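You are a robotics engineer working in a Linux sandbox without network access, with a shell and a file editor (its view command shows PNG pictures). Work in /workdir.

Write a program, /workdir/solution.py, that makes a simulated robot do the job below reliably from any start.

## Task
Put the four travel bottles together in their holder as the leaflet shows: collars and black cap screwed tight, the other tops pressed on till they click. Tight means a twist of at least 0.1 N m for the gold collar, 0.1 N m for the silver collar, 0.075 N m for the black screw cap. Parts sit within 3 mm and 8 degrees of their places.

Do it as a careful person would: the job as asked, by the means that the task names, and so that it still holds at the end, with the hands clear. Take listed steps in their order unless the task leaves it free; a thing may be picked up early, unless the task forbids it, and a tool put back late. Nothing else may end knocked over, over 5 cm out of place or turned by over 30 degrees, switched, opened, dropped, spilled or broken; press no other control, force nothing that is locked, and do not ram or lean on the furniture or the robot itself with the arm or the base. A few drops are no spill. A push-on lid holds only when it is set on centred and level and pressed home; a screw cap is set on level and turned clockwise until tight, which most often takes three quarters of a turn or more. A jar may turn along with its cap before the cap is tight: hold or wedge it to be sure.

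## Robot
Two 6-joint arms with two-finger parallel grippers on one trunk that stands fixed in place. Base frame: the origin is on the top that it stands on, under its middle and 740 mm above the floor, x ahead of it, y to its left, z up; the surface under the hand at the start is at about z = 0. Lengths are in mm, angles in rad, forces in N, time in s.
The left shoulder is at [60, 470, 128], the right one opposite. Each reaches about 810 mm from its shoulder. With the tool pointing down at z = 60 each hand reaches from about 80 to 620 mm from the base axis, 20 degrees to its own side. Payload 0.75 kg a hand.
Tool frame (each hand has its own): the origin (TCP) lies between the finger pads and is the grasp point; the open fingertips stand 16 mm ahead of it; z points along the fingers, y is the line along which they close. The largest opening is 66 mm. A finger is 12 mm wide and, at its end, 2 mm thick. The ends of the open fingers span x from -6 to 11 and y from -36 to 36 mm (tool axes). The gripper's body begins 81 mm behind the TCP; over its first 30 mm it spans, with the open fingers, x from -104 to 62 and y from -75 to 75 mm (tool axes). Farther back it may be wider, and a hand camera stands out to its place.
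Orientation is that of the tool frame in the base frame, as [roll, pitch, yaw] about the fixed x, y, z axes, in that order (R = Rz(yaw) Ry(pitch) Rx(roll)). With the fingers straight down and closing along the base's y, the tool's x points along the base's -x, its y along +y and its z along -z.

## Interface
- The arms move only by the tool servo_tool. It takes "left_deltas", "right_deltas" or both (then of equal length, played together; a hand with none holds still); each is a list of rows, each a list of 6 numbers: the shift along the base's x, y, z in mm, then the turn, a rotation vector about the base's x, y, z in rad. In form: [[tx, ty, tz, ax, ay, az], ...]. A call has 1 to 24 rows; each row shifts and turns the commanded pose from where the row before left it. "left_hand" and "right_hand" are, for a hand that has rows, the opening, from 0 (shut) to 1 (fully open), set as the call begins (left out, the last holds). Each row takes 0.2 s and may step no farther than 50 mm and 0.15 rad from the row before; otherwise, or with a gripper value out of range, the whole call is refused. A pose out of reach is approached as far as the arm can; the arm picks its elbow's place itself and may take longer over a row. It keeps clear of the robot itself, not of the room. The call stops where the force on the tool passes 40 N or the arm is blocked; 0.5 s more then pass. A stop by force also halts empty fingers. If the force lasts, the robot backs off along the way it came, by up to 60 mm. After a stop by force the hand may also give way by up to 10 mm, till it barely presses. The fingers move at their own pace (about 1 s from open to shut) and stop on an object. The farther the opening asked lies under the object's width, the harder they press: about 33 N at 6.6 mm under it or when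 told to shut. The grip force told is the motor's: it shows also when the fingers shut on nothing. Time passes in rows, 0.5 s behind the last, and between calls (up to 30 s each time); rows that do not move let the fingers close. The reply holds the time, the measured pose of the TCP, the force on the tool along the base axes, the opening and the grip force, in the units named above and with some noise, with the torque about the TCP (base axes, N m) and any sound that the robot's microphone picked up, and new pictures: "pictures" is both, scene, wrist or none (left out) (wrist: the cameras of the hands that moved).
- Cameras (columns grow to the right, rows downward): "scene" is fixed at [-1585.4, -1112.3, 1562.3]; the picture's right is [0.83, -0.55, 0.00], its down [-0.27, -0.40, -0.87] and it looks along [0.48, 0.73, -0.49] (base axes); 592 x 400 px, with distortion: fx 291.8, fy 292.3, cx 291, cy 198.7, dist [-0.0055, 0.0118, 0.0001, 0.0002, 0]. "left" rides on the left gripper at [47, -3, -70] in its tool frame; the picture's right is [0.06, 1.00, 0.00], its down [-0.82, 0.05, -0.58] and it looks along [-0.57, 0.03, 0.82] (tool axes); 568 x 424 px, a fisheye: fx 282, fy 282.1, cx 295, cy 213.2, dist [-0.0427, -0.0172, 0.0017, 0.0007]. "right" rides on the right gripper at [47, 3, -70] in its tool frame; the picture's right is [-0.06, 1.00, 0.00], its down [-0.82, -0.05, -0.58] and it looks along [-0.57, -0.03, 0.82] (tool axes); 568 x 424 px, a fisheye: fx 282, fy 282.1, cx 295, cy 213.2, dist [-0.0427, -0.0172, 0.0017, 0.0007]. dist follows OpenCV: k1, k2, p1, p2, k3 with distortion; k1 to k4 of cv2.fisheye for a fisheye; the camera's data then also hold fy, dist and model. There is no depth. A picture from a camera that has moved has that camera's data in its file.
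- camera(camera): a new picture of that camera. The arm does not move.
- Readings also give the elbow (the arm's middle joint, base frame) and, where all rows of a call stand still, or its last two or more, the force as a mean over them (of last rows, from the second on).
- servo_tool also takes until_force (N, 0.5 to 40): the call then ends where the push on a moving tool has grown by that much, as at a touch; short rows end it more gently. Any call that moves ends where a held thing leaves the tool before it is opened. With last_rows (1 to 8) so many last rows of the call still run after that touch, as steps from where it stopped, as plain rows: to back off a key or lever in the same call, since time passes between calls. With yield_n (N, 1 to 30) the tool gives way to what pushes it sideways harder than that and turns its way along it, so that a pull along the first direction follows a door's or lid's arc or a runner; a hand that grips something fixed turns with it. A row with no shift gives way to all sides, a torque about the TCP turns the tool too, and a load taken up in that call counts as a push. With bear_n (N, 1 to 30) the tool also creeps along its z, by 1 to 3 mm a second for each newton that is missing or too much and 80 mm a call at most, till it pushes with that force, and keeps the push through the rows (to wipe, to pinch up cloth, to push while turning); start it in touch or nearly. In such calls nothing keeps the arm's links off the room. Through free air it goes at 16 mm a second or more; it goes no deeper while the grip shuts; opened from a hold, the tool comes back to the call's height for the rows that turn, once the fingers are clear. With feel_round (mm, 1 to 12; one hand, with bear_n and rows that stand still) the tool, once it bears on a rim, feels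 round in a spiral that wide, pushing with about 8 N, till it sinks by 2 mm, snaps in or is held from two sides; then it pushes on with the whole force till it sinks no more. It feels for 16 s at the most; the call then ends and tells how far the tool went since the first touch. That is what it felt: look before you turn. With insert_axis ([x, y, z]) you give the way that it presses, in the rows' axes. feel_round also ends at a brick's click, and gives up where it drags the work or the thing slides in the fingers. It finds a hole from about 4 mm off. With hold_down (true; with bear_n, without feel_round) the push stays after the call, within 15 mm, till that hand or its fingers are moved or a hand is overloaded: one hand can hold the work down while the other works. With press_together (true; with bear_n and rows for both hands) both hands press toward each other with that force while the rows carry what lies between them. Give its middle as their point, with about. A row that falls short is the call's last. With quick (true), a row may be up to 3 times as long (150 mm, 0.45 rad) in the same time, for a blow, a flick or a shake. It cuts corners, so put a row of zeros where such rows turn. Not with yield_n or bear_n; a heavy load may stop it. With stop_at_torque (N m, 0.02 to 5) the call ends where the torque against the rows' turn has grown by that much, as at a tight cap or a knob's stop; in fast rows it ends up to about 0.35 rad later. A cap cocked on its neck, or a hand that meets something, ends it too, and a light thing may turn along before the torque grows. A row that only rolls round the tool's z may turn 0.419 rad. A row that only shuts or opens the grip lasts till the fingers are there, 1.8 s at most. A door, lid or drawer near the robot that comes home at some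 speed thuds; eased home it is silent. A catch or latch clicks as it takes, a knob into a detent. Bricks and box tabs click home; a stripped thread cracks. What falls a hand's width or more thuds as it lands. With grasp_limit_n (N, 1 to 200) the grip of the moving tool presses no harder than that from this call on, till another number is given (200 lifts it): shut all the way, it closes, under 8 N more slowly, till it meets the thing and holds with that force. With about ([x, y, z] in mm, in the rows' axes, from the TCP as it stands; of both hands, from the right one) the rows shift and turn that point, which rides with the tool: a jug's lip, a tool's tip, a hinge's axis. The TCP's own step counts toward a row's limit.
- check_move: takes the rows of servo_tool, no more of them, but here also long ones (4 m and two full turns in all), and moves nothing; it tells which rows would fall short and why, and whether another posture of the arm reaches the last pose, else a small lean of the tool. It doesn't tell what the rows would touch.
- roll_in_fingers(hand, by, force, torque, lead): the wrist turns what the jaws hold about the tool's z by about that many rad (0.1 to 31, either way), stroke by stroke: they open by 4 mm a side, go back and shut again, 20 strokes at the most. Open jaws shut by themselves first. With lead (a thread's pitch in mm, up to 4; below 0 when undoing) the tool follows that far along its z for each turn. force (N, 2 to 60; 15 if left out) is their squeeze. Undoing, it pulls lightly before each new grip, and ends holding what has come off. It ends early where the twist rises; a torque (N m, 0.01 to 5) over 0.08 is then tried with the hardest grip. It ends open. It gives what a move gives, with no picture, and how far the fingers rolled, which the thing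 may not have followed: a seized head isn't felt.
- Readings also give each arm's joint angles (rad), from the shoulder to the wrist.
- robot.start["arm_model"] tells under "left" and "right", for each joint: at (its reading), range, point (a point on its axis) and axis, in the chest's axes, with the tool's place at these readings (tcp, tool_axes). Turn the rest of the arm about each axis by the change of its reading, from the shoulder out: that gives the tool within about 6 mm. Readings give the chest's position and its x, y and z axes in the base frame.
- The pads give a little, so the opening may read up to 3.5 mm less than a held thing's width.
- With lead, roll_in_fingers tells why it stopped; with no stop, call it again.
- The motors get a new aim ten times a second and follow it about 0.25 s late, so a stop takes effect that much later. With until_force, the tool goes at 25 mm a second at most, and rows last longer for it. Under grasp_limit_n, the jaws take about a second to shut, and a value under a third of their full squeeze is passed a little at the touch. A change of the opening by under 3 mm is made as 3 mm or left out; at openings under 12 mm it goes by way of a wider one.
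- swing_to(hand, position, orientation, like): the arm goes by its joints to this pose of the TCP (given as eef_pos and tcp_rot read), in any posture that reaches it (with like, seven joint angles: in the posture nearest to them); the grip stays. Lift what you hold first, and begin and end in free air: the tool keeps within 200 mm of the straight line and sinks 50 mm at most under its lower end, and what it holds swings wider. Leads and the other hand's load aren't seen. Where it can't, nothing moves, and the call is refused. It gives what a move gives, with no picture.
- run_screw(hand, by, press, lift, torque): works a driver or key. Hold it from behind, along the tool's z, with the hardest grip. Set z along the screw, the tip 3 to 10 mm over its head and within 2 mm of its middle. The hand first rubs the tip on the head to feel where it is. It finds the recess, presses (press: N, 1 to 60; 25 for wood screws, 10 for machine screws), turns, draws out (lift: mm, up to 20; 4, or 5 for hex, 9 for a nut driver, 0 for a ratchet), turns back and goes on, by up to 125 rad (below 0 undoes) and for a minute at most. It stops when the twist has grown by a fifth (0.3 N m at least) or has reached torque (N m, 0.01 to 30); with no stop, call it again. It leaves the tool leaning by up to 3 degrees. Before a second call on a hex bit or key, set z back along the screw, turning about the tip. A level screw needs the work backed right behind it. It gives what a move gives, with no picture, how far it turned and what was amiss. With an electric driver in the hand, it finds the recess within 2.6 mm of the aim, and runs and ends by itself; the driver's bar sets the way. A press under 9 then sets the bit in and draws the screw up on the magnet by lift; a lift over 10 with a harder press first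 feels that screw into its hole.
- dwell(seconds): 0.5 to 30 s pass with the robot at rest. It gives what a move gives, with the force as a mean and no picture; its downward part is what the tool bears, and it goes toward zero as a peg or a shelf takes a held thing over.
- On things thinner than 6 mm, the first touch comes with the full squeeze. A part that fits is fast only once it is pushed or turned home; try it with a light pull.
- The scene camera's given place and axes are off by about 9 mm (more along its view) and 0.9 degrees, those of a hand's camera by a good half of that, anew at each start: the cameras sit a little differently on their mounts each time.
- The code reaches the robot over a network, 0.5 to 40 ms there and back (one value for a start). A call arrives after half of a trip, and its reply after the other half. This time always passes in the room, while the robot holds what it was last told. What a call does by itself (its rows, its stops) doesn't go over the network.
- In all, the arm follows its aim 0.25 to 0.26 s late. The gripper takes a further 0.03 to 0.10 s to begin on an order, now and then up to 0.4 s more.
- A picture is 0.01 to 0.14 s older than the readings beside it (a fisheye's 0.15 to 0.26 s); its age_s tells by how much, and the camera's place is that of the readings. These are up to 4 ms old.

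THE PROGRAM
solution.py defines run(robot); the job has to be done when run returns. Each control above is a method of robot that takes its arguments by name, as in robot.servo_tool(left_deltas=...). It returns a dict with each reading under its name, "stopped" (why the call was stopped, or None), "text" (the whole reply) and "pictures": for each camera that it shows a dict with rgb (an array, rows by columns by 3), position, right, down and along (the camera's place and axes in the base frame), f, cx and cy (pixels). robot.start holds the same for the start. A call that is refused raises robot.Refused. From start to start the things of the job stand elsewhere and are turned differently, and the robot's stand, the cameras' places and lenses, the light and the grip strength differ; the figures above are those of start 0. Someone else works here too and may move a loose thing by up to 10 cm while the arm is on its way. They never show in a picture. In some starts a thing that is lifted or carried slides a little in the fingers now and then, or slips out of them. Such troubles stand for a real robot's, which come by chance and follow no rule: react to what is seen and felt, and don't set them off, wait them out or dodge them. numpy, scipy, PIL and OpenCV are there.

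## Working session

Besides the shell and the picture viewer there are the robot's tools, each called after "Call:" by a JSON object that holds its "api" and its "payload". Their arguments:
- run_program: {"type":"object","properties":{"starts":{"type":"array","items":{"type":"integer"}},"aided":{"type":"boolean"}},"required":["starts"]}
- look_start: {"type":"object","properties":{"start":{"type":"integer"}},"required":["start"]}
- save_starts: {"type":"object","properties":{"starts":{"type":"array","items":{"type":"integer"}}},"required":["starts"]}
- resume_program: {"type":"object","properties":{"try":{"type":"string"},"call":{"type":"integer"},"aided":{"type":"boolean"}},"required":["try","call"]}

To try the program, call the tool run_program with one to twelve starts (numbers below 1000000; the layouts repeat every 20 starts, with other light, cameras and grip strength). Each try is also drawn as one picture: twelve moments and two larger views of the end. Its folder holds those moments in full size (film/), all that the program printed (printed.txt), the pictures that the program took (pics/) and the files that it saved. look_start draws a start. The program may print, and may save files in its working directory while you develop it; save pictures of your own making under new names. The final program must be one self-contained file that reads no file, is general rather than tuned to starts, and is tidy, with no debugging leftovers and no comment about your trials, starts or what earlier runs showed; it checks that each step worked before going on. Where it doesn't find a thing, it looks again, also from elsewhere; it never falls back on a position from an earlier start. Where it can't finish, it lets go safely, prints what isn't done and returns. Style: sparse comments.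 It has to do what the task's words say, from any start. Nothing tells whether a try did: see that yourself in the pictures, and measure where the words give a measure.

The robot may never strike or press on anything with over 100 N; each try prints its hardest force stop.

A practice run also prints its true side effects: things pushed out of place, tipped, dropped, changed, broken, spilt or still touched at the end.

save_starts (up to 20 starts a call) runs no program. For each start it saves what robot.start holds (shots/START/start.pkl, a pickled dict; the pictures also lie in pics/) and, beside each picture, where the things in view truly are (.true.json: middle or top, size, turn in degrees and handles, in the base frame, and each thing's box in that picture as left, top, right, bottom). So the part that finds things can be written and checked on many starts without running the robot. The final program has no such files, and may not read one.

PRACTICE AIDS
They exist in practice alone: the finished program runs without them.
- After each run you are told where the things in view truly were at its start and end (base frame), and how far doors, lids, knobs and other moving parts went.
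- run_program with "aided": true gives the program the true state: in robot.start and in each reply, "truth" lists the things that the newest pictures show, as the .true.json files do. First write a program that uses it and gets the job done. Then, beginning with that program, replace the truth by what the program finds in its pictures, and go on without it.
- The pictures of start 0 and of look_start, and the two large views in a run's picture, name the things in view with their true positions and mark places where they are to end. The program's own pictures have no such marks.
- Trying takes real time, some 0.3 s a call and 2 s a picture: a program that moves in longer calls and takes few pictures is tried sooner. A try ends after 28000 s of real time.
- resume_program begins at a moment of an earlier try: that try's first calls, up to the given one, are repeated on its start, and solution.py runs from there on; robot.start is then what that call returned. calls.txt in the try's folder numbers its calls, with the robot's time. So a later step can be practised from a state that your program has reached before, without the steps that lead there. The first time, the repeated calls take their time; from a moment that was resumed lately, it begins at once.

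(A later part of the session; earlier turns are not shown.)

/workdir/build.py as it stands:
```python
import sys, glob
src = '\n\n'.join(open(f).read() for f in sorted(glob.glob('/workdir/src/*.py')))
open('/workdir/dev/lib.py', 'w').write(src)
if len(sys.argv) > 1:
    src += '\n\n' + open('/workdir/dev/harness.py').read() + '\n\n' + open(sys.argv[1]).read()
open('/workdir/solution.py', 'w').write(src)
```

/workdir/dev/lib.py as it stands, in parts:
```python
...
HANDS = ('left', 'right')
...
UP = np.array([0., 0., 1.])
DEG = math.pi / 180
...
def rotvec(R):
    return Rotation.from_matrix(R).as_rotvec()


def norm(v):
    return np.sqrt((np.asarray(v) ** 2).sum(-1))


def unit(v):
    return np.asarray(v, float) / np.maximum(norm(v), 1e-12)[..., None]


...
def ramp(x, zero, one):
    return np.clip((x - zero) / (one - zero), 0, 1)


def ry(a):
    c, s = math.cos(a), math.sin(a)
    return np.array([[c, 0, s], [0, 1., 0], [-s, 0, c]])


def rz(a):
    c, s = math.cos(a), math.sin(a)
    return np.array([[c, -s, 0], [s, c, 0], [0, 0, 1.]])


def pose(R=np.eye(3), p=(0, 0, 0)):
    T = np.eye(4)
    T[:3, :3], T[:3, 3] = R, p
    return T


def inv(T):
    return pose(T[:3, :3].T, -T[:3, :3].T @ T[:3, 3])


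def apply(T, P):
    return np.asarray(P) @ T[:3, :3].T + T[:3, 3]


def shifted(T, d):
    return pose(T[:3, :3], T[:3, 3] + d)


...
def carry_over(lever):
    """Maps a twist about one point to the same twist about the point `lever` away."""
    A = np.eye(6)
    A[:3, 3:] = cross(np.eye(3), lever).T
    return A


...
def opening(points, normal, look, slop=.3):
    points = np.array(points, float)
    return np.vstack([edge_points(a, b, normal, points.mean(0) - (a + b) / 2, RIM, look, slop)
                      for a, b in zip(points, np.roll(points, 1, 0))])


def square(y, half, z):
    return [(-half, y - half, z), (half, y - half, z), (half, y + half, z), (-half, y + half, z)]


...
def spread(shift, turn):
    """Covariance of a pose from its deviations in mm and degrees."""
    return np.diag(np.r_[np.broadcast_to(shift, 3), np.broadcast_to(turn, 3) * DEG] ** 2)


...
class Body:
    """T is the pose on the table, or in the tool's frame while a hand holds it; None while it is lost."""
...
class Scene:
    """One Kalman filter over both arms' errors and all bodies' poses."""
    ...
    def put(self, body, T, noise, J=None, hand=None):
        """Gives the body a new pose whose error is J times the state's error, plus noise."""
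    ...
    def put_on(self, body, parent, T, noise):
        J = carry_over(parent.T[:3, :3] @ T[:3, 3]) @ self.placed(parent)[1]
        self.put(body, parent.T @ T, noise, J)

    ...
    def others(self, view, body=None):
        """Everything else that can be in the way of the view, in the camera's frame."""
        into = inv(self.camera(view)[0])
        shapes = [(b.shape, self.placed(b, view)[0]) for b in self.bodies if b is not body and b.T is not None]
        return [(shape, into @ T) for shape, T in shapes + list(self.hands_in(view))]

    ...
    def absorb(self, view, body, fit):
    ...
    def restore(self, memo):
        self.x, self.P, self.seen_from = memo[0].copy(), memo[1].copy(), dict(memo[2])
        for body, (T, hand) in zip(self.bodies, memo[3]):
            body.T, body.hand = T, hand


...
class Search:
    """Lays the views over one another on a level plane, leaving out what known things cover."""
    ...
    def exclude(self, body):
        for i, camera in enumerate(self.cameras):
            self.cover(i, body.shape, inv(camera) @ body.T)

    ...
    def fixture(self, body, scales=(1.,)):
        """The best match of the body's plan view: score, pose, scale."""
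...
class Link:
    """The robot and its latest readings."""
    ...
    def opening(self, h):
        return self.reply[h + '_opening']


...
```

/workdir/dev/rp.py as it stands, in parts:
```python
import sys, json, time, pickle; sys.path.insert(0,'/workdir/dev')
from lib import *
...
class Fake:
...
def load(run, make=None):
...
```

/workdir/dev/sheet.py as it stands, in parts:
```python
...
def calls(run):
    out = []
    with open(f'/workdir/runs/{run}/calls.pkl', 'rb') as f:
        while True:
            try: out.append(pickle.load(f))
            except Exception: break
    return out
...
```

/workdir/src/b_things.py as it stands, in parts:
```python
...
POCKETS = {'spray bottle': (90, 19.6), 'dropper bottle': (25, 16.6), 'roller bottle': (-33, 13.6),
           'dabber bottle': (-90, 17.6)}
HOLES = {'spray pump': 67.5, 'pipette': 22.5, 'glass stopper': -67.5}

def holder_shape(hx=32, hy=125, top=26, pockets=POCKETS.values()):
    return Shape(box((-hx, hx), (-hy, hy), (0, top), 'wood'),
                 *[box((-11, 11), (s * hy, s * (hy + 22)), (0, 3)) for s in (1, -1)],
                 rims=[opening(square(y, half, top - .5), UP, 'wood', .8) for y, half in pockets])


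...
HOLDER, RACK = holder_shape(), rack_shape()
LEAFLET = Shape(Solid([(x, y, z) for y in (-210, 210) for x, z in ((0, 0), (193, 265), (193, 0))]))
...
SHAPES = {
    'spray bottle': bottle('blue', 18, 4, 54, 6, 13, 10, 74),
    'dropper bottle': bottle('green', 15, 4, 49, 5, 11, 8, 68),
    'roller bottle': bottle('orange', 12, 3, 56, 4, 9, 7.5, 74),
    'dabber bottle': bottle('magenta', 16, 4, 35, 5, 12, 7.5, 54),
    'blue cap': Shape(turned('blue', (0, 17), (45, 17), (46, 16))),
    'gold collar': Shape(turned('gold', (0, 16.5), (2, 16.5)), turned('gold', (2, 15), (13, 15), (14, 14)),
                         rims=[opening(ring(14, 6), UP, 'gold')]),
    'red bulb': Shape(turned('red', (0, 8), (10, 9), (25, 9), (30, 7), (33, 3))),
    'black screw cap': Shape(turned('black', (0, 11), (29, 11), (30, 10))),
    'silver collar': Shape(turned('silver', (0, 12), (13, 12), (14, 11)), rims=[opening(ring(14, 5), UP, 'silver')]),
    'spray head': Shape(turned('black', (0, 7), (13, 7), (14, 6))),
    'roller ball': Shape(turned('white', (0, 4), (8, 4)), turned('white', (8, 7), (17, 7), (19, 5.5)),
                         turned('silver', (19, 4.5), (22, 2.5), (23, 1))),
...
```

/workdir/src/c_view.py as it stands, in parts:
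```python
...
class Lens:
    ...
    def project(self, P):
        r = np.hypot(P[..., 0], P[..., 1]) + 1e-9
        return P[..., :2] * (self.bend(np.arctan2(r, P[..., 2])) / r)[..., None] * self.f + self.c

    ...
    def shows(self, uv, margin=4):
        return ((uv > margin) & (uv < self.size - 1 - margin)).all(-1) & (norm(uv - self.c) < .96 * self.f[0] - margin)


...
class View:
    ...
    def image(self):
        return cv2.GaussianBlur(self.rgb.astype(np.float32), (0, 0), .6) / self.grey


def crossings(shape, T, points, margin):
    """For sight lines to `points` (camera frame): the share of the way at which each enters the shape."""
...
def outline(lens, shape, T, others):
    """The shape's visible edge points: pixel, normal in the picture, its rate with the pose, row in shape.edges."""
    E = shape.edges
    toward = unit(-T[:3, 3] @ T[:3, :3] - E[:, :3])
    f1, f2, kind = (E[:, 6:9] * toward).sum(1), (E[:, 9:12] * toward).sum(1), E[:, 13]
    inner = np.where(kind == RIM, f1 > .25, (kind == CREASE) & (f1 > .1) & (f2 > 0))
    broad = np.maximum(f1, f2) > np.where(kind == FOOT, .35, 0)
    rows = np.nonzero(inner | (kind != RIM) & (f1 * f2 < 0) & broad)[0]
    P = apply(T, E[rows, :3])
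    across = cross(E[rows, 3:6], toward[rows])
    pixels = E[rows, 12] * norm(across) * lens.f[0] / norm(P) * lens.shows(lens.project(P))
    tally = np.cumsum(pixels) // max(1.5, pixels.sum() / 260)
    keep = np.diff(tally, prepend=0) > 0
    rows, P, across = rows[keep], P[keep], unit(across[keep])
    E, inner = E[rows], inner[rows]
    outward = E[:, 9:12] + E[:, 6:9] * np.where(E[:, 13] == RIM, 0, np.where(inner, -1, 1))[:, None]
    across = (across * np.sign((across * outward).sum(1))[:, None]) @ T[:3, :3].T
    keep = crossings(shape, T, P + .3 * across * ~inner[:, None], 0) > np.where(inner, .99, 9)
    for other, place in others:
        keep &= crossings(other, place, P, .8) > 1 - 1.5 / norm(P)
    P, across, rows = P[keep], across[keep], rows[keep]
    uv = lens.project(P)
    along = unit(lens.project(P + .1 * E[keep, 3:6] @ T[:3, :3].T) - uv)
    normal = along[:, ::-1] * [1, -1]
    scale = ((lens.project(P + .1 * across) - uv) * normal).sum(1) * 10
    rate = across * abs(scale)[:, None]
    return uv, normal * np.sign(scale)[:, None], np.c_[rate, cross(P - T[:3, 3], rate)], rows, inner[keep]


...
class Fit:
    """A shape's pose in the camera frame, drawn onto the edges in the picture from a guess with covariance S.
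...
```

```bash
cd /workdir; python - <<'E'
s=open('src/b_things.py').read()
s=s.replace("opening(square(y, half, top - .5), UP, 'wood', .8)","opening(square(y, half, top - 1.4), UP, 'wood', .7)").replace("16.6)","16)").replace("13.6)","13)").replace("19.6)","19)").replace("17.6)","17)")
open('src/b_things.py','w').write(s)
s=open('src/c_view.py').read()
s=s.replace("np.where(inner, .99, 9)","np.where(inner, 1 - 4 / norm(P), 9)")
open('src/c_view.py','w').write(s)
E
cat > src/d_sight.py <<'E'
UPRIGHT, LYING, INVERTED = 0, 90, 180


class Part(Body):
    """Its origin is the middle of its lower end, and its z points to its upper end."""

    def __init__(self, name, shape, stance):
        super().__init__(name, shape)
        self.usual, self.square = stance, name in POCKETS
        self.height, self.width = shape.high[2], 2 * shape.high[0]
        self.on = None

    @property
    def stance(self):
        return UPRIGHT if self.T[2, 2] > .75 else INVERTED if self.T[2, 2] < -.75 else LYING

    @property
    def middle(self):
        return apply(self.T, self.shape.centre)

    def resting(self, stance, spot, yaw):
        R = rz(yaw) @ ry(stance * DEG)
        return pose(R, np.r_[spot - (R @ self.shape.centre)[:2], -(self.shape.corners @ R[2]).min()])

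    def doubt(self, T, shift, turn):
        """Covariance of the pose, from deviations about the part's middle."""
        A = carry_over(-T[:3, :3] @ self.shape.centre)
        return A @ spread(shift, turn) @ A.T

    def guesses(self, stance, spot):
        yaws = range(0, 360, 30) if stance == LYING else range(0, 90, 18) if self.square else [0]
        for yaw in yaws:
            T = self.resting(stance, spot, yaw * DEG)
            yield T, self.doubt(T, (4, 4, .2), (.2, .2, 12 * (len(yaws) > 1)))


class Sight:
    """Finds things in the pictures and keeps the scene up to date."""

    def __init__(self, link):
        self.holder, self.rack, self.leaflet = Body('holder', HOLDER), Body('rack', RACK), Body('leaflet', LEAFLET)
        lying = 'blue cap', 'red bulb', 'black screw cap', 'roller ball'
        self.parts = {name: Part(name, shape, LYING if name in lying else UPRIGHT) for name, shape in SHAPES.items()}
        self.scene = Scene(link, [self.holder, self.rack, self.leaflet, *self.parts.values()])

    def track(self, view, body, image=None, noise=0., least=.55):
        """Takes the body's place in this picture into the scene, if it is found where expected."""
        fit = self.scene.fit(view, view.image() if image is None else image, body, noise)
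        fit.taken = fit.count >= 12 and fit.quality > least and fit.surprise < 40
        if fit.taken:
            self.scene.absorb(view, body, fit)
        return fit

    def calibrate(self, views):
        """Finds the holder, and from it each arm's errors. False unless both cameras have seen it well."""
        scene, holder, found = self.scene, self.holder, []
        for view in views:
            search = Search(scene, [view])
            score, T, scale = search.fixture(holder, (.92, 1, 1.08))
            if score > .4:
                camera = search.cameras[0]
                T = shifted(T, (camera[:3, 3] - T[:3, 3] - 26 * UP) * (1 - 1 / scale))
                fit = Fit(view.lens, view.image(), HOLDER, inv(camera) @ T, spread(5, 3), scene.others(view))
                if fit.quality > .65 and fit.count > 120:
                    found.append((view, fit, (camera @ fit.T)[:2, 3]))
        spot = np.median([f[2] for f in found] or [(0, 0)], 0)
        found = [f for f in found if norm(f[2] - spot) < 90]
        if any(sum(f[0].h == h for f in found) < 2 for h in HANDS):
            return False
        scene.put(holder, pose(p=[*spot, 0]), spread((50, 50, 0), (0, 0, 5)))
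        for h in HANDS:
            for view in [v for v in views if v.h == h][:3]:
                self.track(view, scene.jaws[h])
        prior = scene.P.copy()
        for view, fit, _ in found:
            soft = np.linalg.inv(np.eye(6) + fit.information @ spread(1, 1.5))
            fit.information, fit.pull = soft @ fit.information, soft @ fit.pull
            scene.absorb(view, holder, fit)
        for _ in range(2):
            fits = [(view, scene.fit(view, view.image(), holder, spread(1, .3))) for view in views]
            scene.P = prior.copy()
            for view, fit in fits:
                if fit.quality > .6 and fit.count > 60:
                    scene.absorb(view, holder, fit)
        return True

    def find_fixtures(self, views):
        scene = self.scene
        search = Search(scene, views)
        score, T, _ = search.fixture(self.rack)
        if score < .3:
            return False
        scene.put(self.rack, T, spread((4, 4, 0), (0, 0, 2)))
        if sum(self.track(view, self.rack).taken for view in self.nearest(views, T[:3, 3], 8)) < 2:
            self.rack.T = None
            return False
        search.exclude(self.rack)
        score, T, _ = search.fixture(self.leaflet)
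        if score > .3:
            scene.put(self.leaflet, T, spread(0, 0))
        return True

    def nearest(self, views, point, n):
        ranked = []
        for view in views:
            P = apply(inv(self.scene.camera(view)[0]), point)
            hidden = any(crossings(shape, T, P[None], 2.)[0] < .6 for shape, T in self.scene.others(view))
            if view.lens.shows(view.lens.project(P), 15) and not hidden:
                ranked.append((norm(P) / unit(P)[2] ** .5, view))
        return [view for _, view in sorted(ranked, key=lambda r: r[0])[:n]]

    def try_spot(self, part, views, stances, spot):
        """How well the part fits there in the best of its poses; the scene is left with that pose."""
        scene, views = self.scene, self.nearest(views, np.r_[spot, 10], 4)
        if not views:
            return 0.
        images, memo, ranked = [view.image() for view in views], scene.memo(), []
        for stance in stances:
            for T, noise in part.guesses(stance, spot):
                scene.put(part, T, noise)
                fit = scene.fit(views[0], images[0], part)
                ranked.append((fit.count and fit.quality + .3 * fit.filled - .002 * fit.surprise, T, noise))
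        best = 0., scene.memo()
        for _, T, noise in sorted(ranked, key=lambda r: -r[0])[:3]:
            scene.restore(memo)
            scene.put(part, T, noise)
            fits = [self.track(view, part, image, least=.4) for view, image in zip(views, images)]
            score = sum(f.count ** .5 * f.quality * ramp(f.filled, .2, .6) * math.exp(-f.surprise / 100)
                        for f in fits if f.count) / (1 + sum(f.count ** .5 for f in fits))
            if score > best[0]:
                best = score, scene.memo()
        scene.restore(best[1])
        return best[0]

    def find(self, part, search, stances):
        scene, best = self.scene, (.45, None)
        memo = scene.memo()
        for stance in stances:
            z = (part.width if stance == LYING else part.height) / 2
            spots = search.spots(part, z, part.width)
            for strength, spot in spots[:4]:
                if strength < .35 * spots[0][0]:
                    break
                score = self.try_spot(part, search.views, [stance], spot)
                if score > best[0]:
                    best = score, scene.memo()
                scene.restore(memo)
        part.score = best[0]
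        if best[1]:
            scene.restore(best[1])
            search.exclude(part)
        return part.T is not None
E
python build.py; cat >> dev/rp.py <<'E'
def load2(run):
    S=[]
    import os
    if os.path.exists(f'/workdir/runs/{run}/log.pkl'):
        d=pickle.load(open(f'/workdir/runs/{run}/log.pkl','rb')); R=[d['start']]+[e['r'] for e in d['log']]; off=-1
    else: R=[c[2] for c in calls(run)]; off=0
    link=Link(Fake(R[0])); sg=Sight(link); sc=sg.scene; V=[]; truth={}
    for i,r in enumerate(R):
        if 'time_s' in r: link.reply=r
        for t in r.get('truth') or []: truth.setdefault(t['name'],t)
        for h,p in r.get('pictures',{}).items():
            if h!='scene': v=sc.view(h,p); v.idx=i+off; v.truth={t['name']:t for t in r.get('truth') or []}; V.append(v)
    return sg,V,truth
E
cd dev; cat > /tmp/a.py <<'E'
import sys; sys.path.insert(0,'/workdir/dev')
from rp import *
for s in sys.argv[1:]:
    sg,V,tr=load2(f'007_start{s}'); t=time.time()
    print(s,sg.calibrate(V),sg.find_fixtures(V),'%.1fs'%(time.time()-t),end=' ')
    if sg.rack.T is not None: print('rack',apply(sg.rack.T,[0,67.5,0])[:2]-tr['spray pump']['centre'][:2],end=' ')
    if sg.leaflet.T is not None: print('leaf',apply(sg.leaflet.T,[96.5,0,0])[:2]-tr['bottle leaflet']['centre'][:2],np.degrees(rotvec(sg.leaflet.T[:3,:3])[2]).round(1),tr['bottle leaflet']['yaw']+90)
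    for n,y in HOLES.items():
        p=sg.parts[n]; sg.scene.put_on(p,sg.rack,pose(p=[0,y,tr[n]['foot_top_z'][0]]),spread(.5,1))
    se=Search(sg.scene,V)
    for n,p in sg.parts.items():
        if n in HOLES: continue
        t=time.time(); ok=sg.find(p,se,[p.usual])
        if not ok: print('   ',n,'NOT FOUND'); continue
        ax=p.T[:3,2] if p.usual else p.T[:3,0]; dy=(np.degrees(np.arctan2(ax[1],ax[0]))-tr[n]['yaw'])
        print('    %-16s %.2f'%(n,p.score),p.middle-tr[n]['centre'],'%.0f'%((dy+45)%90-45 if p.square else dy%360 if p.usual else 0),'%.1fs'%(time.time()-t))
    pickle.dump((sg,V,tr),open(f'/tmp/sg{s}.pkl','wb'))
E
python /tmp/a.py 0 3
```

```text
0 True True 4.8s rack [-1.31  6.68] leaf [4.5 5. ] 0.0 0.0
    spray bottle     0.84 [ 0.45  4.11 -0.09] -0 0.5s
    dropper bottle   0.70 [ 0.04  3.88 -0.03] -1 0.4s
    roller bottle NOT FOUND
    dabber bottle    0.91 [-0.51  4.3  -0.04] 0 0.4s
    blue cap         0.85 [ 2.16  5.13 -0.13] 270 0.4s
    gold collar NOT FOUND
    red bulb         0.93 [-0.15  4.48 -0.04] 181 0.6s
    black screw cap  0.93 [ 0.43  4.76 -0.07] 1 0.7s
    silver collar    0.67 [-253.98 -200.49   -0.02] 0 0.4s
    spray head NOT FOUND
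    roller ball      0.85 [ 0.12  5.27 -0.04] 0 0.7s
3 True True 4.6s rack [-5.33  3.39] leaf [-1.74  0.27] -4.0 -5.0
    spray bottle     0.82 [-6.19  0.11 -0.02] 0 0.6s
    dropper bottle   0.71 [-4.35  0.64 -0.03] 1 0.4s
    roller bottle NOT FOUND
    dabber bottle    0.80 [-5.97 -0.88  0.05] 1 0.4s
    blue cap         0.84 [-3.45  0.05 -0.04] 181 0.4s
    gold collar NOT FOUND
    red bulb         0.94 [-7.67 -1.2  -0.03] 180 0.7s
    black screw cap  0.95 [-5.33  0.53 -0.08] 0 1.0s
    silver collar    0.89 [-5.36  0.11 -0.04] 0 0.5s
    spray head       0.94 [-5.97  0.4  -0.02] 0 0.4s
    roller ball      0.80 [-4.41  0.85 -0.03] 1 0.8s
```

```bash
cd /workdir && ls -la . src dev runs && wc -l src/*.py dev/*.py && cat src/a_geo.py
```

```text
.:
total 84
drwxr-xr-x  8 agent agent  4096 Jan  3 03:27 .
drwxr-xr-x 22 root  root   4096 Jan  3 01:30 ..
-rw-r--r--  1 agent agent   305 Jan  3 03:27 build.py
drwxr-xr-x  3 agent agent  4096 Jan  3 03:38 dev
drwxr-xr-x  2 agent agent  4096 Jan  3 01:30 pics
drwxr-xr-x 19 agent agent  4096 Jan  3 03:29 runs
drwxr-xr-x 22 agent agent  4096 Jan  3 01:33 shots
-rw-r--r--  1 agent agent 45163 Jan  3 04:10 solution.py
drwxr-xr-x  2 agent agent  4096 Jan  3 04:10 src
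drwxr-xr-x  3 agent agent  4096 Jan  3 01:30 start0

dev:
total 112
drwxr-xr-x 3 agent agent  4096 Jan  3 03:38 .
drwxr-xr-x 8 agent agent  4096 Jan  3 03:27 ..
drwxr-xr-x 2 agent agent  4096 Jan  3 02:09 __pycache__
-rw-r--r-- 1 agent agent  1869 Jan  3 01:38 ex.py
-rw-r--r-- 1 agent agent  3356 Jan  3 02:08 geo.py
-rw-r--r-- 1 agent agent  1109 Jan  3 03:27 harness.py
-rw-r--r-- 1 agent agent  5124 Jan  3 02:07 hold0.py
-rw-r--r-- 1 agent agent  1266 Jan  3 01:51 hold1.py
-rw-r--r-- 1 agent agent  1587 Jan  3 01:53 kin1.py
-rw-r--r-- 1 agent agent  2417 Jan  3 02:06 kin2.py
-rw-r--r-- 1 agent agent   723 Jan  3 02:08 kin3.py
-rw-r--r-- 1 agent agent 45163 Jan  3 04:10 lib.py
-rw-r--r-- 1 agent agent   651 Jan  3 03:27 m_survey.py
-rw-r--r-- 1 agent agent  5504 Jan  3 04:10 rp.py
-rw-r--r-- 1 agent agent  2123 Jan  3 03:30 sheet.py

runs:
total 76
drwxr-xr-x 19 agent agent 4096 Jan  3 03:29 .
drwxr-xr-x  8 agent agent 4096 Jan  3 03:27 ..
drwxr-xr-x  4 agent agent 4096 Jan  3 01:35 002_start0
drwxr-xr-x  4 agent agent 4096 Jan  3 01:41 003_start0
drwxr-xr-x  4 agent agent 4096 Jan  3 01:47 004_start0
drwxr-xr-x  4 agent agent 4096 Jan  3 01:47 004_start2
drwxr-xr-x  4 agent agent 4096 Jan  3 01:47 004_start7
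drwxr-xr-x  4 agent agent 4096 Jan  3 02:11 005_start0
drwxr-xr-x  4 agent agent 4096 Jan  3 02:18 006_start0
drwxr-xr-x  4 agent agent 4096 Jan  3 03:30 007_start0
drwxr-xr-x  4 agent agent 4096 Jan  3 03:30 007_start1
drwxr-xr-x  4 agent agent 4096 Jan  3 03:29 007_start2
drwxr-xr-x  4 agent agent 4096 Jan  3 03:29 007_start3
drwxr-xr-x  4 agent agent 4096 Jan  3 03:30 007_start4
drwxr-xr-x  4 agent agent 4096 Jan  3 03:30 007_start5
drwxr-xr-x  4 agent agent 4096 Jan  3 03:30 007_start6
drwxr-xr-x  4 agent agent 4096 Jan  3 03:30 007_start7
drwxr-xr-x  4 agent agent 4096 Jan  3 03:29 007_start8
drwxr-xr-x  4 agent agent 4096 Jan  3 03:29 007_start9

src:
total 68
drwxr-xr-x 2 agent agent 4096 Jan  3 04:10 .
drwxr-xr-x 8 agent agent 4096 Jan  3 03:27 ..
-rw-r--r-- 1 agent agent 4351 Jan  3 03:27 a_geo.py
-rw-r--r-- 1 agent agent 5057 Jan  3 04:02 b_shapes.py
-rw-r--r-- 1 agent agent 3404 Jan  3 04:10 b_things.py
-rw-r--r-- 1 agent agent 9430 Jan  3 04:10 c_view.py
-rw-r--r-- 1 agent agent 8066 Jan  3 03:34 d_scene.py
-rw-r--r-- 1 agent agent 4164 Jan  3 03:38 d_search.py
-rw-r--r-- 1 agent agent 7043 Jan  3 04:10 d_sight.py
-rw-r--r-- 1 agent agent 3634 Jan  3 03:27 e_arm.py
   154 src/a_geo.py
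   105 src/b_shapes.py
    53 src/b_things.py
   177 src/c_view.py
   180 src/d_scene.py
    86 src/d_search.py
   152 src/d_sight.py
    93 src/e_arm.py
    36 dev/ex.py
   120 dev/geo.py
    22 dev/harness.py
    87 dev/hold0.py
    23 dev/hold1.py
    31 dev/kin1.py
    46 dev/kin2.py
    11 dev/kin3.py
  1014 dev/lib.py
    13 dev/m_survey.py
   100 dev/rp.py
    44 dev/sheet.py
  2547 total
import math

import cv2
import numpy as np
from scipy.spatial import ConvexHull
from scipy.spatial.transform import Rotation

# ---------------------------------------------------------------- geometry and arm kinematics

HANDS = ('left', 'right')
SIDE = {'left': -1., 'right': 1.}
OTHER = {'left': 'right', 'right': 'left'}
UP = np.array([0., 0., 1.])
DEG = math.pi / 180
UPPER_ARM, FOREARM, WRIST = (60., 300.), 300., 199.7
JOINT_MIN = np.array([-1.2, -1.1, .36, -2.3, .15, -2.95])
JOINT_MAX = np.array([2.6, 1.17, 2.95, 2.3, 2.13, 2.95])
STROKE = 66.


def rot(w):
    return cv2.Rodrigues(np.asarray(w, float))[0]


def rotvec(R):
    return Rotation.from_matrix(R).as_rotvec()


def norm(v):
    return np.sqrt((np.asarray(v) ** 2).sum(-1))


def unit(v):
    return np.asarray(v, float) / np.maximum(norm(v), 1e-12)[..., None]


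def cross(a, b):
    a, b = np.asarray(a), np.asarray(b)
    return a[..., [1, 2, 0]] * b[..., [2, 0, 1]] - a[..., [2, 0, 1]] * b[..., [1, 2, 0]]


def ramp(x, zero, one):
    return np.clip((x - zero) / (one - zero), 0, 1)


def ry(a):
    c, s = math.cos(a), math.sin(a)
    return np.array([[c, 0, s], [0, 1., 0], [-s, 0, c]])


def rz(a):
    c, s = math.cos(a), math.sin(a)
    return np.array([[c, -s, 0], [s, c, 0], [0, 0, 1.]])


def pose(R=np.eye(3), p=(0, 0, 0)):
    T = np.eye(4)
    T[:3, :3], T[:3, 3] = R, p
    return T


def inv(T):
    return pose(T[:3, :3].T, -T[:3, :3].T @ T[:3, 3])


def apply(T, P):
    return np.asarray(P) @ T[:3, :3].T + T[:3, 3]


def shifted(T, d):
    return pose(T[:3, :3], T[:3, 3] + d)


def nudged(T, twist):
    return pose(rot(twist[3:6]) @ T[:3, :3], T[:3, 3] + twist[:3])


def twist_to(T, goal):
    return np.r_[goal[:3, 3] - T[:3, 3], rotvec(goal[:3, :3] @ T[:3, :3].T)]


def carry_over(lever):
    """Maps a twist about one point to the same twist about the point `lever` away."""
    A = np.eye(6)
    A[:3, 3:] = cross(np.eye(3), lever).T
    return A


def turn_onto(a, b):
    c = cross(a, b)
    return rot(unit(c) * math.atan2(norm(c), a @ b))


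def tool_axes(heading, tilt):
    """Fingers down, leaning forward along `heading` by `tilt`; the camera is behind them."""
    return rz(heading) @ ry(math.pi - tilt)


def shoulder(h):
    return np.array([60., -470. * SIDE[h], 128.])


def chain(h, q):
    """Tool pose, and a point and the axis of each joint."""
    s, base = SIDE[h], shoulder(h)
    R1 = rz(s * q[0])
    elbow = base + R1 @ ry(q[1]) @ np.array([UPPER_ARM[0], 0, UPPER_ARM[1]])
    R3 = R1 @ ry(q[1] + q[2])
    wrist = elbow + FOREARM * R3[:, 2]
    R4 = R3 @ rz(s * q[3])
    R = R4 @ ry(q[4]) @ rz(s * q[5])
    points = np.array([base, base, elbow, wrist, wrist, wrist])
    axes = np.array([s * UP, R1[:, 1], R1[:, 1], s * R3[:, 2], R4[:, 1], s * R[:, 2]])
    return pose(R, wrist + WRIST * R[:, 2]), points, axes


def fk(h, q):
    return chain(h, q)[0]


def jacobian(h, q):
    T, points, axes = chain(h, q)
    return np.r_[cross(axes, T[:3, 3] - points).T, axes.T]


def ik(h, T):
    s, a, b = SIDE[h], math.hypot(*UPPER_ARM), FOREARM
    x, y, z = T[:3, 3] - WRIST * T[:3, 2] - shoulder(h)
    d = math.sqrt(x * x + y * y + z * z)
    if not 60 < d < a + b:
        return None
    azimuth = math.atan2(y, x)
    upper = math.atan2(math.hypot(x, y), z) - math.acos((a * a + d * d - b * b) / (2 * a * d))
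    fore = upper + math.pi - math.acos((a * a + b * b - d * d) / (2 * a * b))
    lift = upper - math.atan2(*UPPER_ARM)
    M = (rz(azimuth) @ ry(fore)).T @ T[:3, :3]
    return np.array([s * azimuth, lift, fore - lift, s * math.atan2(M[1, 2], M[0, 2]),
                     math.acos(min(1, max(-1, M[2, 2]))), s * math.atan2(M[2, 1], -M[2, 0])])


def slack(q):
    """Distance to the nearest joint limit; negative where the posture is not allowed."""
    return -1. if q is None else min((q - JOINT_MIN).min(), (JOINT_MAX - q).min())


def gravity_load(h, q):
    T, points, axes = chain(h, q)
    masses = ((.8, .35 * points[1] + .65 * points[2], 2), (.35, .6 * points[2] + .4 * points[3], 3),
              (.4, .2 * points[2] + .8 * points[3], 4), (.7, points[3] + 85 * T[:3, 2] - 8 * T[:3, 0], 6))
    torque = np.zeros(6)
    for mass, centre, n in masses:
        arm = (centre - points[:n]) / 1000
        torque[:n] += 9.81 * mass * (axes[:n, 1] * arm[:, 0] - axes[:n, 0] * arm[:, 1])
    return torque
```

```bash
cd /workdir && cat src/b_shapes.py src/b_things.py
```

```text
# ---------------------------------------------------------------- shapes

# Colours relative to the table's grey: hue and its spread (degrees), saturation range, brightness range.
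LOOKS = {
    'blue': (225, 22, .40, 2, .12, 9), 'green': (130, 35, .35, 2, .10, 9), 'orange': (22, 10, .68, 2, .25, 9),
    'magenta': (340, 14, .50, 2, .25, 9), 'red': (3, 12, .55, 2, .25, 9), 'gold': (42, 13, .62, 2, .15, 9),
    'pink': (346, 20, .25, 2, .35, 9), 'wood': (35, 10, .25, .72, .30, 9), 'black': (0, 999, -1, .35, -1, .58),
    'white': (0, 999, -1, .22, .62, 9), 'silver': (0, 999, -1, .40, .12, 9)}
LOOK_NAMES = list(LOOKS)
LOOK_TABLE = np.array(list(LOOKS.values()), np.float32)
OUTLINE, CREASE, FOOT, RIM = range(4)


def edge_points(a, b, n1, n2, kind, look, slop):
    """Rows of: point, tangent, the two face normals, length, kind of edge, look, and how far off it may lie."""
    length = norm(b - a)
    n = max(1, round(length / 1.5))
    rest = np.r_[(b - a) / length, n1, n2, length / n, kind, LOOK_NAMES.index(look), slop]
    return np.c_[a + np.outer((np.arange(n) + .5) / n, b - a), np.tile(rest, (n, 1))]


class Solid:
    """A convex piece. Without a look it only hides and obstructs."""

    def __init__(self, points, look=None, slop=.1):
        points = np.array(points, float)
        hull = ConvexHull(points)
        self.planes = np.unique(hull.equations.round(4), axis=0)
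        self.corners = points[hull.vertices]
        self.centre = (points.min(0) + points.max(0)) / 2
        self.radius = norm(points - self.centre).max()
        self.edges = []
        normals = hull.equations[:, :3]
        for i, k in np.argwhere(hull.neighbors > np.arange(len(normals))[:, None]) if look else ():
            n1, n2 = sorted((normals[i], normals[hull.neighbors[i, k]]), key=lambda n: -n[2])
            if n1 @ n2 < .9999:
                a, b = points[np.delete(hull.simplices[i], k)]
                kind = OUTLINE if look != 'wood' else CREASE if n1[2] > .9 else FOOT
                self.edges.append(edge_points(a, b, n1, n2, kind, look, slop + .3 * (kind == FOOT)))


class Shape:
    def __init__(self, *solids, rims=()):
        self.solids = solids
        self.edges = np.vstack([np.zeros((0, 16))] + [e for s in solids for e in s.edges] + list(rims))
        self.corners = np.vstack([s.corners for s in solids])
        self.low, self.high = self.corners.min(0), self.corners.max(0)
        self.centre = (self.low + self.high) / 2
        self.radius = norm(self.corners - self.centre).max()

    def distance(self, points):
        return np.min([(points @ s.planes[:, :3].T + s.planes[:, 3]).max(1) for s in self.solids], 0)


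def ring(z, half, corner=None, n=24):
    corner = half if corner is None else corner
    angle = (np.arange(n) + .5) * 2 * math.pi / n
    around = np.c_[np.cos(angle), np.sin(angle)]
    return np.c_[np.sign(around) * (half - corner) + around * corner * 1.004, np.full(n, z)]


def turned(look, *rings, n=24, slop=.2):
    return Solid(np.vstack([ring(*r, n=n) for r in rings]), look, slop)


def box(x, y, z, look=None):
    return Solid([(a, b, c) for a in x for b in y for c in z], look)


def opening(points, normal, look, slop=.3):
    points = np.array(points, float)
    return np.vstack([edge_points(a, b, normal, points.mean(0) - (a + b) / 2, RIM, look, slop)
                      for a, b in zip(points, np.roll(points, 1, 0))])


def square(y, half, z):
    return [(-half, y - half, z), (half, y - half, z), (half, y + half, z), (-half, y + half, z)]


def bottle(look, half, corner, shoulder_z, slope, top, neck, height):
    return Shape(turned(look, (0, half - 1, corner - .5), (1, half, corner), (shoulder_z, half, corner),
                        (shoulder_z + slope, top, min(top, corner + 2))),
                 turned(look, (shoulder_z + slope, neck), (height, neck)))


def finger(side):
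    frame = [(-1, 0, 16), (8.8, 0, 16), (-1, 1.5, 16), (8.8, 1.8, 16), (-26, 6.8, -52), (-26, 27, -52), (-21, 24, -36),
             (26, 6.8, -51), (26, 27, -51), (19, 24, -35), (-23, 7.4, -58), (24, 7.4, -58), (-23, 27, -58), (24, 27, -58)]
    return Shape(Solid(np.array(frame) * [1, side, 1]), box((-18.5, 18.5), (7.4 * side, 27.5 * side), (-82, -55)))


# Finger edges that the hand's own camera sees against the background: both ends, and the way out of the finger.
JAW_EDGES = np.array([
    [-1.1, -.06, 15.6, -24.06, 6.34, -47.37, -1, 0, 0], [0, -.07, 15.92, 7.5, -.02, 16.02, 0, -1, 1],
    [8.85, 1.97, 15.6, 17.01, 20.2, -25.61, 1, 1, 0], [-18.08, 7.61, -56.62, -18.69, 7.87, -61.58, -1, 0, 0],
    [6.02, 7.43, -55.71, 14.02, 7.49, -55.7, 0, 0, 1], [10.74, 4.55, -42.96, 15.1, 7.09, -48.26, -1, 0, -1]])


def open_jaws(edges):
    rims = []
    for side in (1, -1):
        for a, b, outward in edges.reshape(-1, 3, 3) * [1, side, 1]:
            apart = np.array([0, side * STROKE / 2, 0])
            rims.append(edge_points(a + apart, b + apart, np.array([1, -side, -1]), outward, RIM, 'black', 0))
    return Shape(box((-1, 1), (-1, 1), (-91, -89)), rims=rims)
FINGERS = {side: finger(side) for side in (1, -1)}
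JAWS = open_jaws(JAW_EDGES)
WRIST_PARTS = Shape(box((-30, 45), (-75, 75), (-112, -80)), box((-104, 62), (-28, 28), (-150, -81)),
                    box((-35, 35), (-35, 35), (-215, -112)))

POCKETS = {'spray bottle': (90, 19), 'dropper bottle': (25, 16), 'roller bottle': (-33, 13),
           'dabber bottle': (-90, 17)}
HOLES = {'spray pump': 67.5, 'pipette': 22.5, 'glass stopper': -67.5}


def holder_shape(hx=32, hy=125, top=26, pockets=POCKETS.values()):
    return Shape(box((-hx, hx), (-hy, hy), (0, top), 'wood'),
                 *[box((-11, 11), (s * hy, s * (hy + 22)), (0, 3)) for s in (1, -1)],
                 rims=[opening(square(y, half, top - 1.4), UP, 'wood', .7) for y, half in pockets])


def rack_shape(hx=15, hy=98, top=70, beam=20, post=8, foot=6, fx=28, hole=4):
    return Shape(box((-hx, hx), (-hy, hy), (top - beam, top), 'wood'), box((-fx, fx), (-hy, hy), (0, foot), 'wood'),
                 *[box((-hx, hx), (s * (hy - post), s * hy), (foot, top - beam), 'wood') for s in (1, -1)],
                 *[box((-11, 11), (s * hy, s * (hy + 22)), (0, 3)) for s in (1, -1)],
                 rims=[opening(ring(top, hole) + [0, -22.5, 0], UP, 'wood')])


HOLDER, RACK = holder_shape(), rack_shape()
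LEAFLET = Shape(Solid([(x, y, z) for y in (-210, 210) for x, z in ((0, 0), (193, 265), (193, 0))]))

# Plan views for the search: height, look, and rectangles (x, y, half x, half y, weight).
PLANS = {
    'holder': (26, 'wood', [(0, 0, 42, 135, -.5), (0, 0, 32, 125, 1)] + [(0, y, a, a, -1.5) for y, a in POCKETS.values()]),
    'rack': (70, 'wood', [(0, 0, 27, 110, -.6), (0, 0, 15, 98, 1)]),
    'leaflet': (0, 'white', [(-5, 0, 25, 235, -1), (10, 0, 10, 210, 1.5)])}

SHAPES = {
    'spray bottle': bottle('blue', 18, 4, 54, 6, 13, 10, 74),
    'dropper bottle': bottle('green', 15, 4, 49, 5, 11, 8, 68),
    'roller bottle': bottle('orange', 12, 3, 56, 4, 9, 7.5, 74),
    'dabber bottle': bottle('magenta', 16, 4, 35, 5, 12, 7.5, 54),
    'blue cap': Shape(turned('blue', (0, 17), (45, 17), (46, 16))),
    'gold collar': Shape(turned('gold', (0, 16.5), (2, 16.5)), turned('gold', (2, 15), (13, 15), (14, 14)),
                         rims=[opening(ring(14, 6), UP, 'gold')]),
    'red bulb': Shape(turned('red', (0, 8), (10, 9), (25, 9), (30, 7), (33, 3))),
    'black screw cap': Shape(turned('black', (0, 11), (29, 11), (30, 10))),
    'silver collar': Shape(turned('silver', (0, 12), (13, 12), (14, 11)), rims=[opening(ring(14, 5), UP, 'silver')]),
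    'spray head': Shape(turned('black', (0, 7), (13, 7), (14, 6))),
    'roller ball': Shape(turned('white', (0, 4), (8, 4)), turned('white', (8, 7), (17, 7), (19, 5.5)),
                         turned('silver', (19, 4.5), (22, 2.5), (23, 1))),
    'spray pump': Shape(turned('white', (0, 1.5), (54, 1.5), n=12), turned('white', (54, 4), (62, 4)),
                        turned('white', (62, 9), (64, 9)), turned('white', (64, 5.5), (78, 5.5)),
                        turned('white', (78, 2), (86, 2), n=12)),
    'pipette': Shape(turned('white', (0, 1), (10, 3), (58, 3), n=12), turned('white', (58, 7.5), (60, 7.5)),
                     turned('white', (60, 4.5), (74, 4.5))),
    'glass stopper': Shape(turned('pink', (0, 1.5), (34, 1.5), n=12), turned('pink', (34, 4), (42, 4)),
                           turned('pink', (42, 6), (51, 9), (62, 7), (72, 2.5)))}
```

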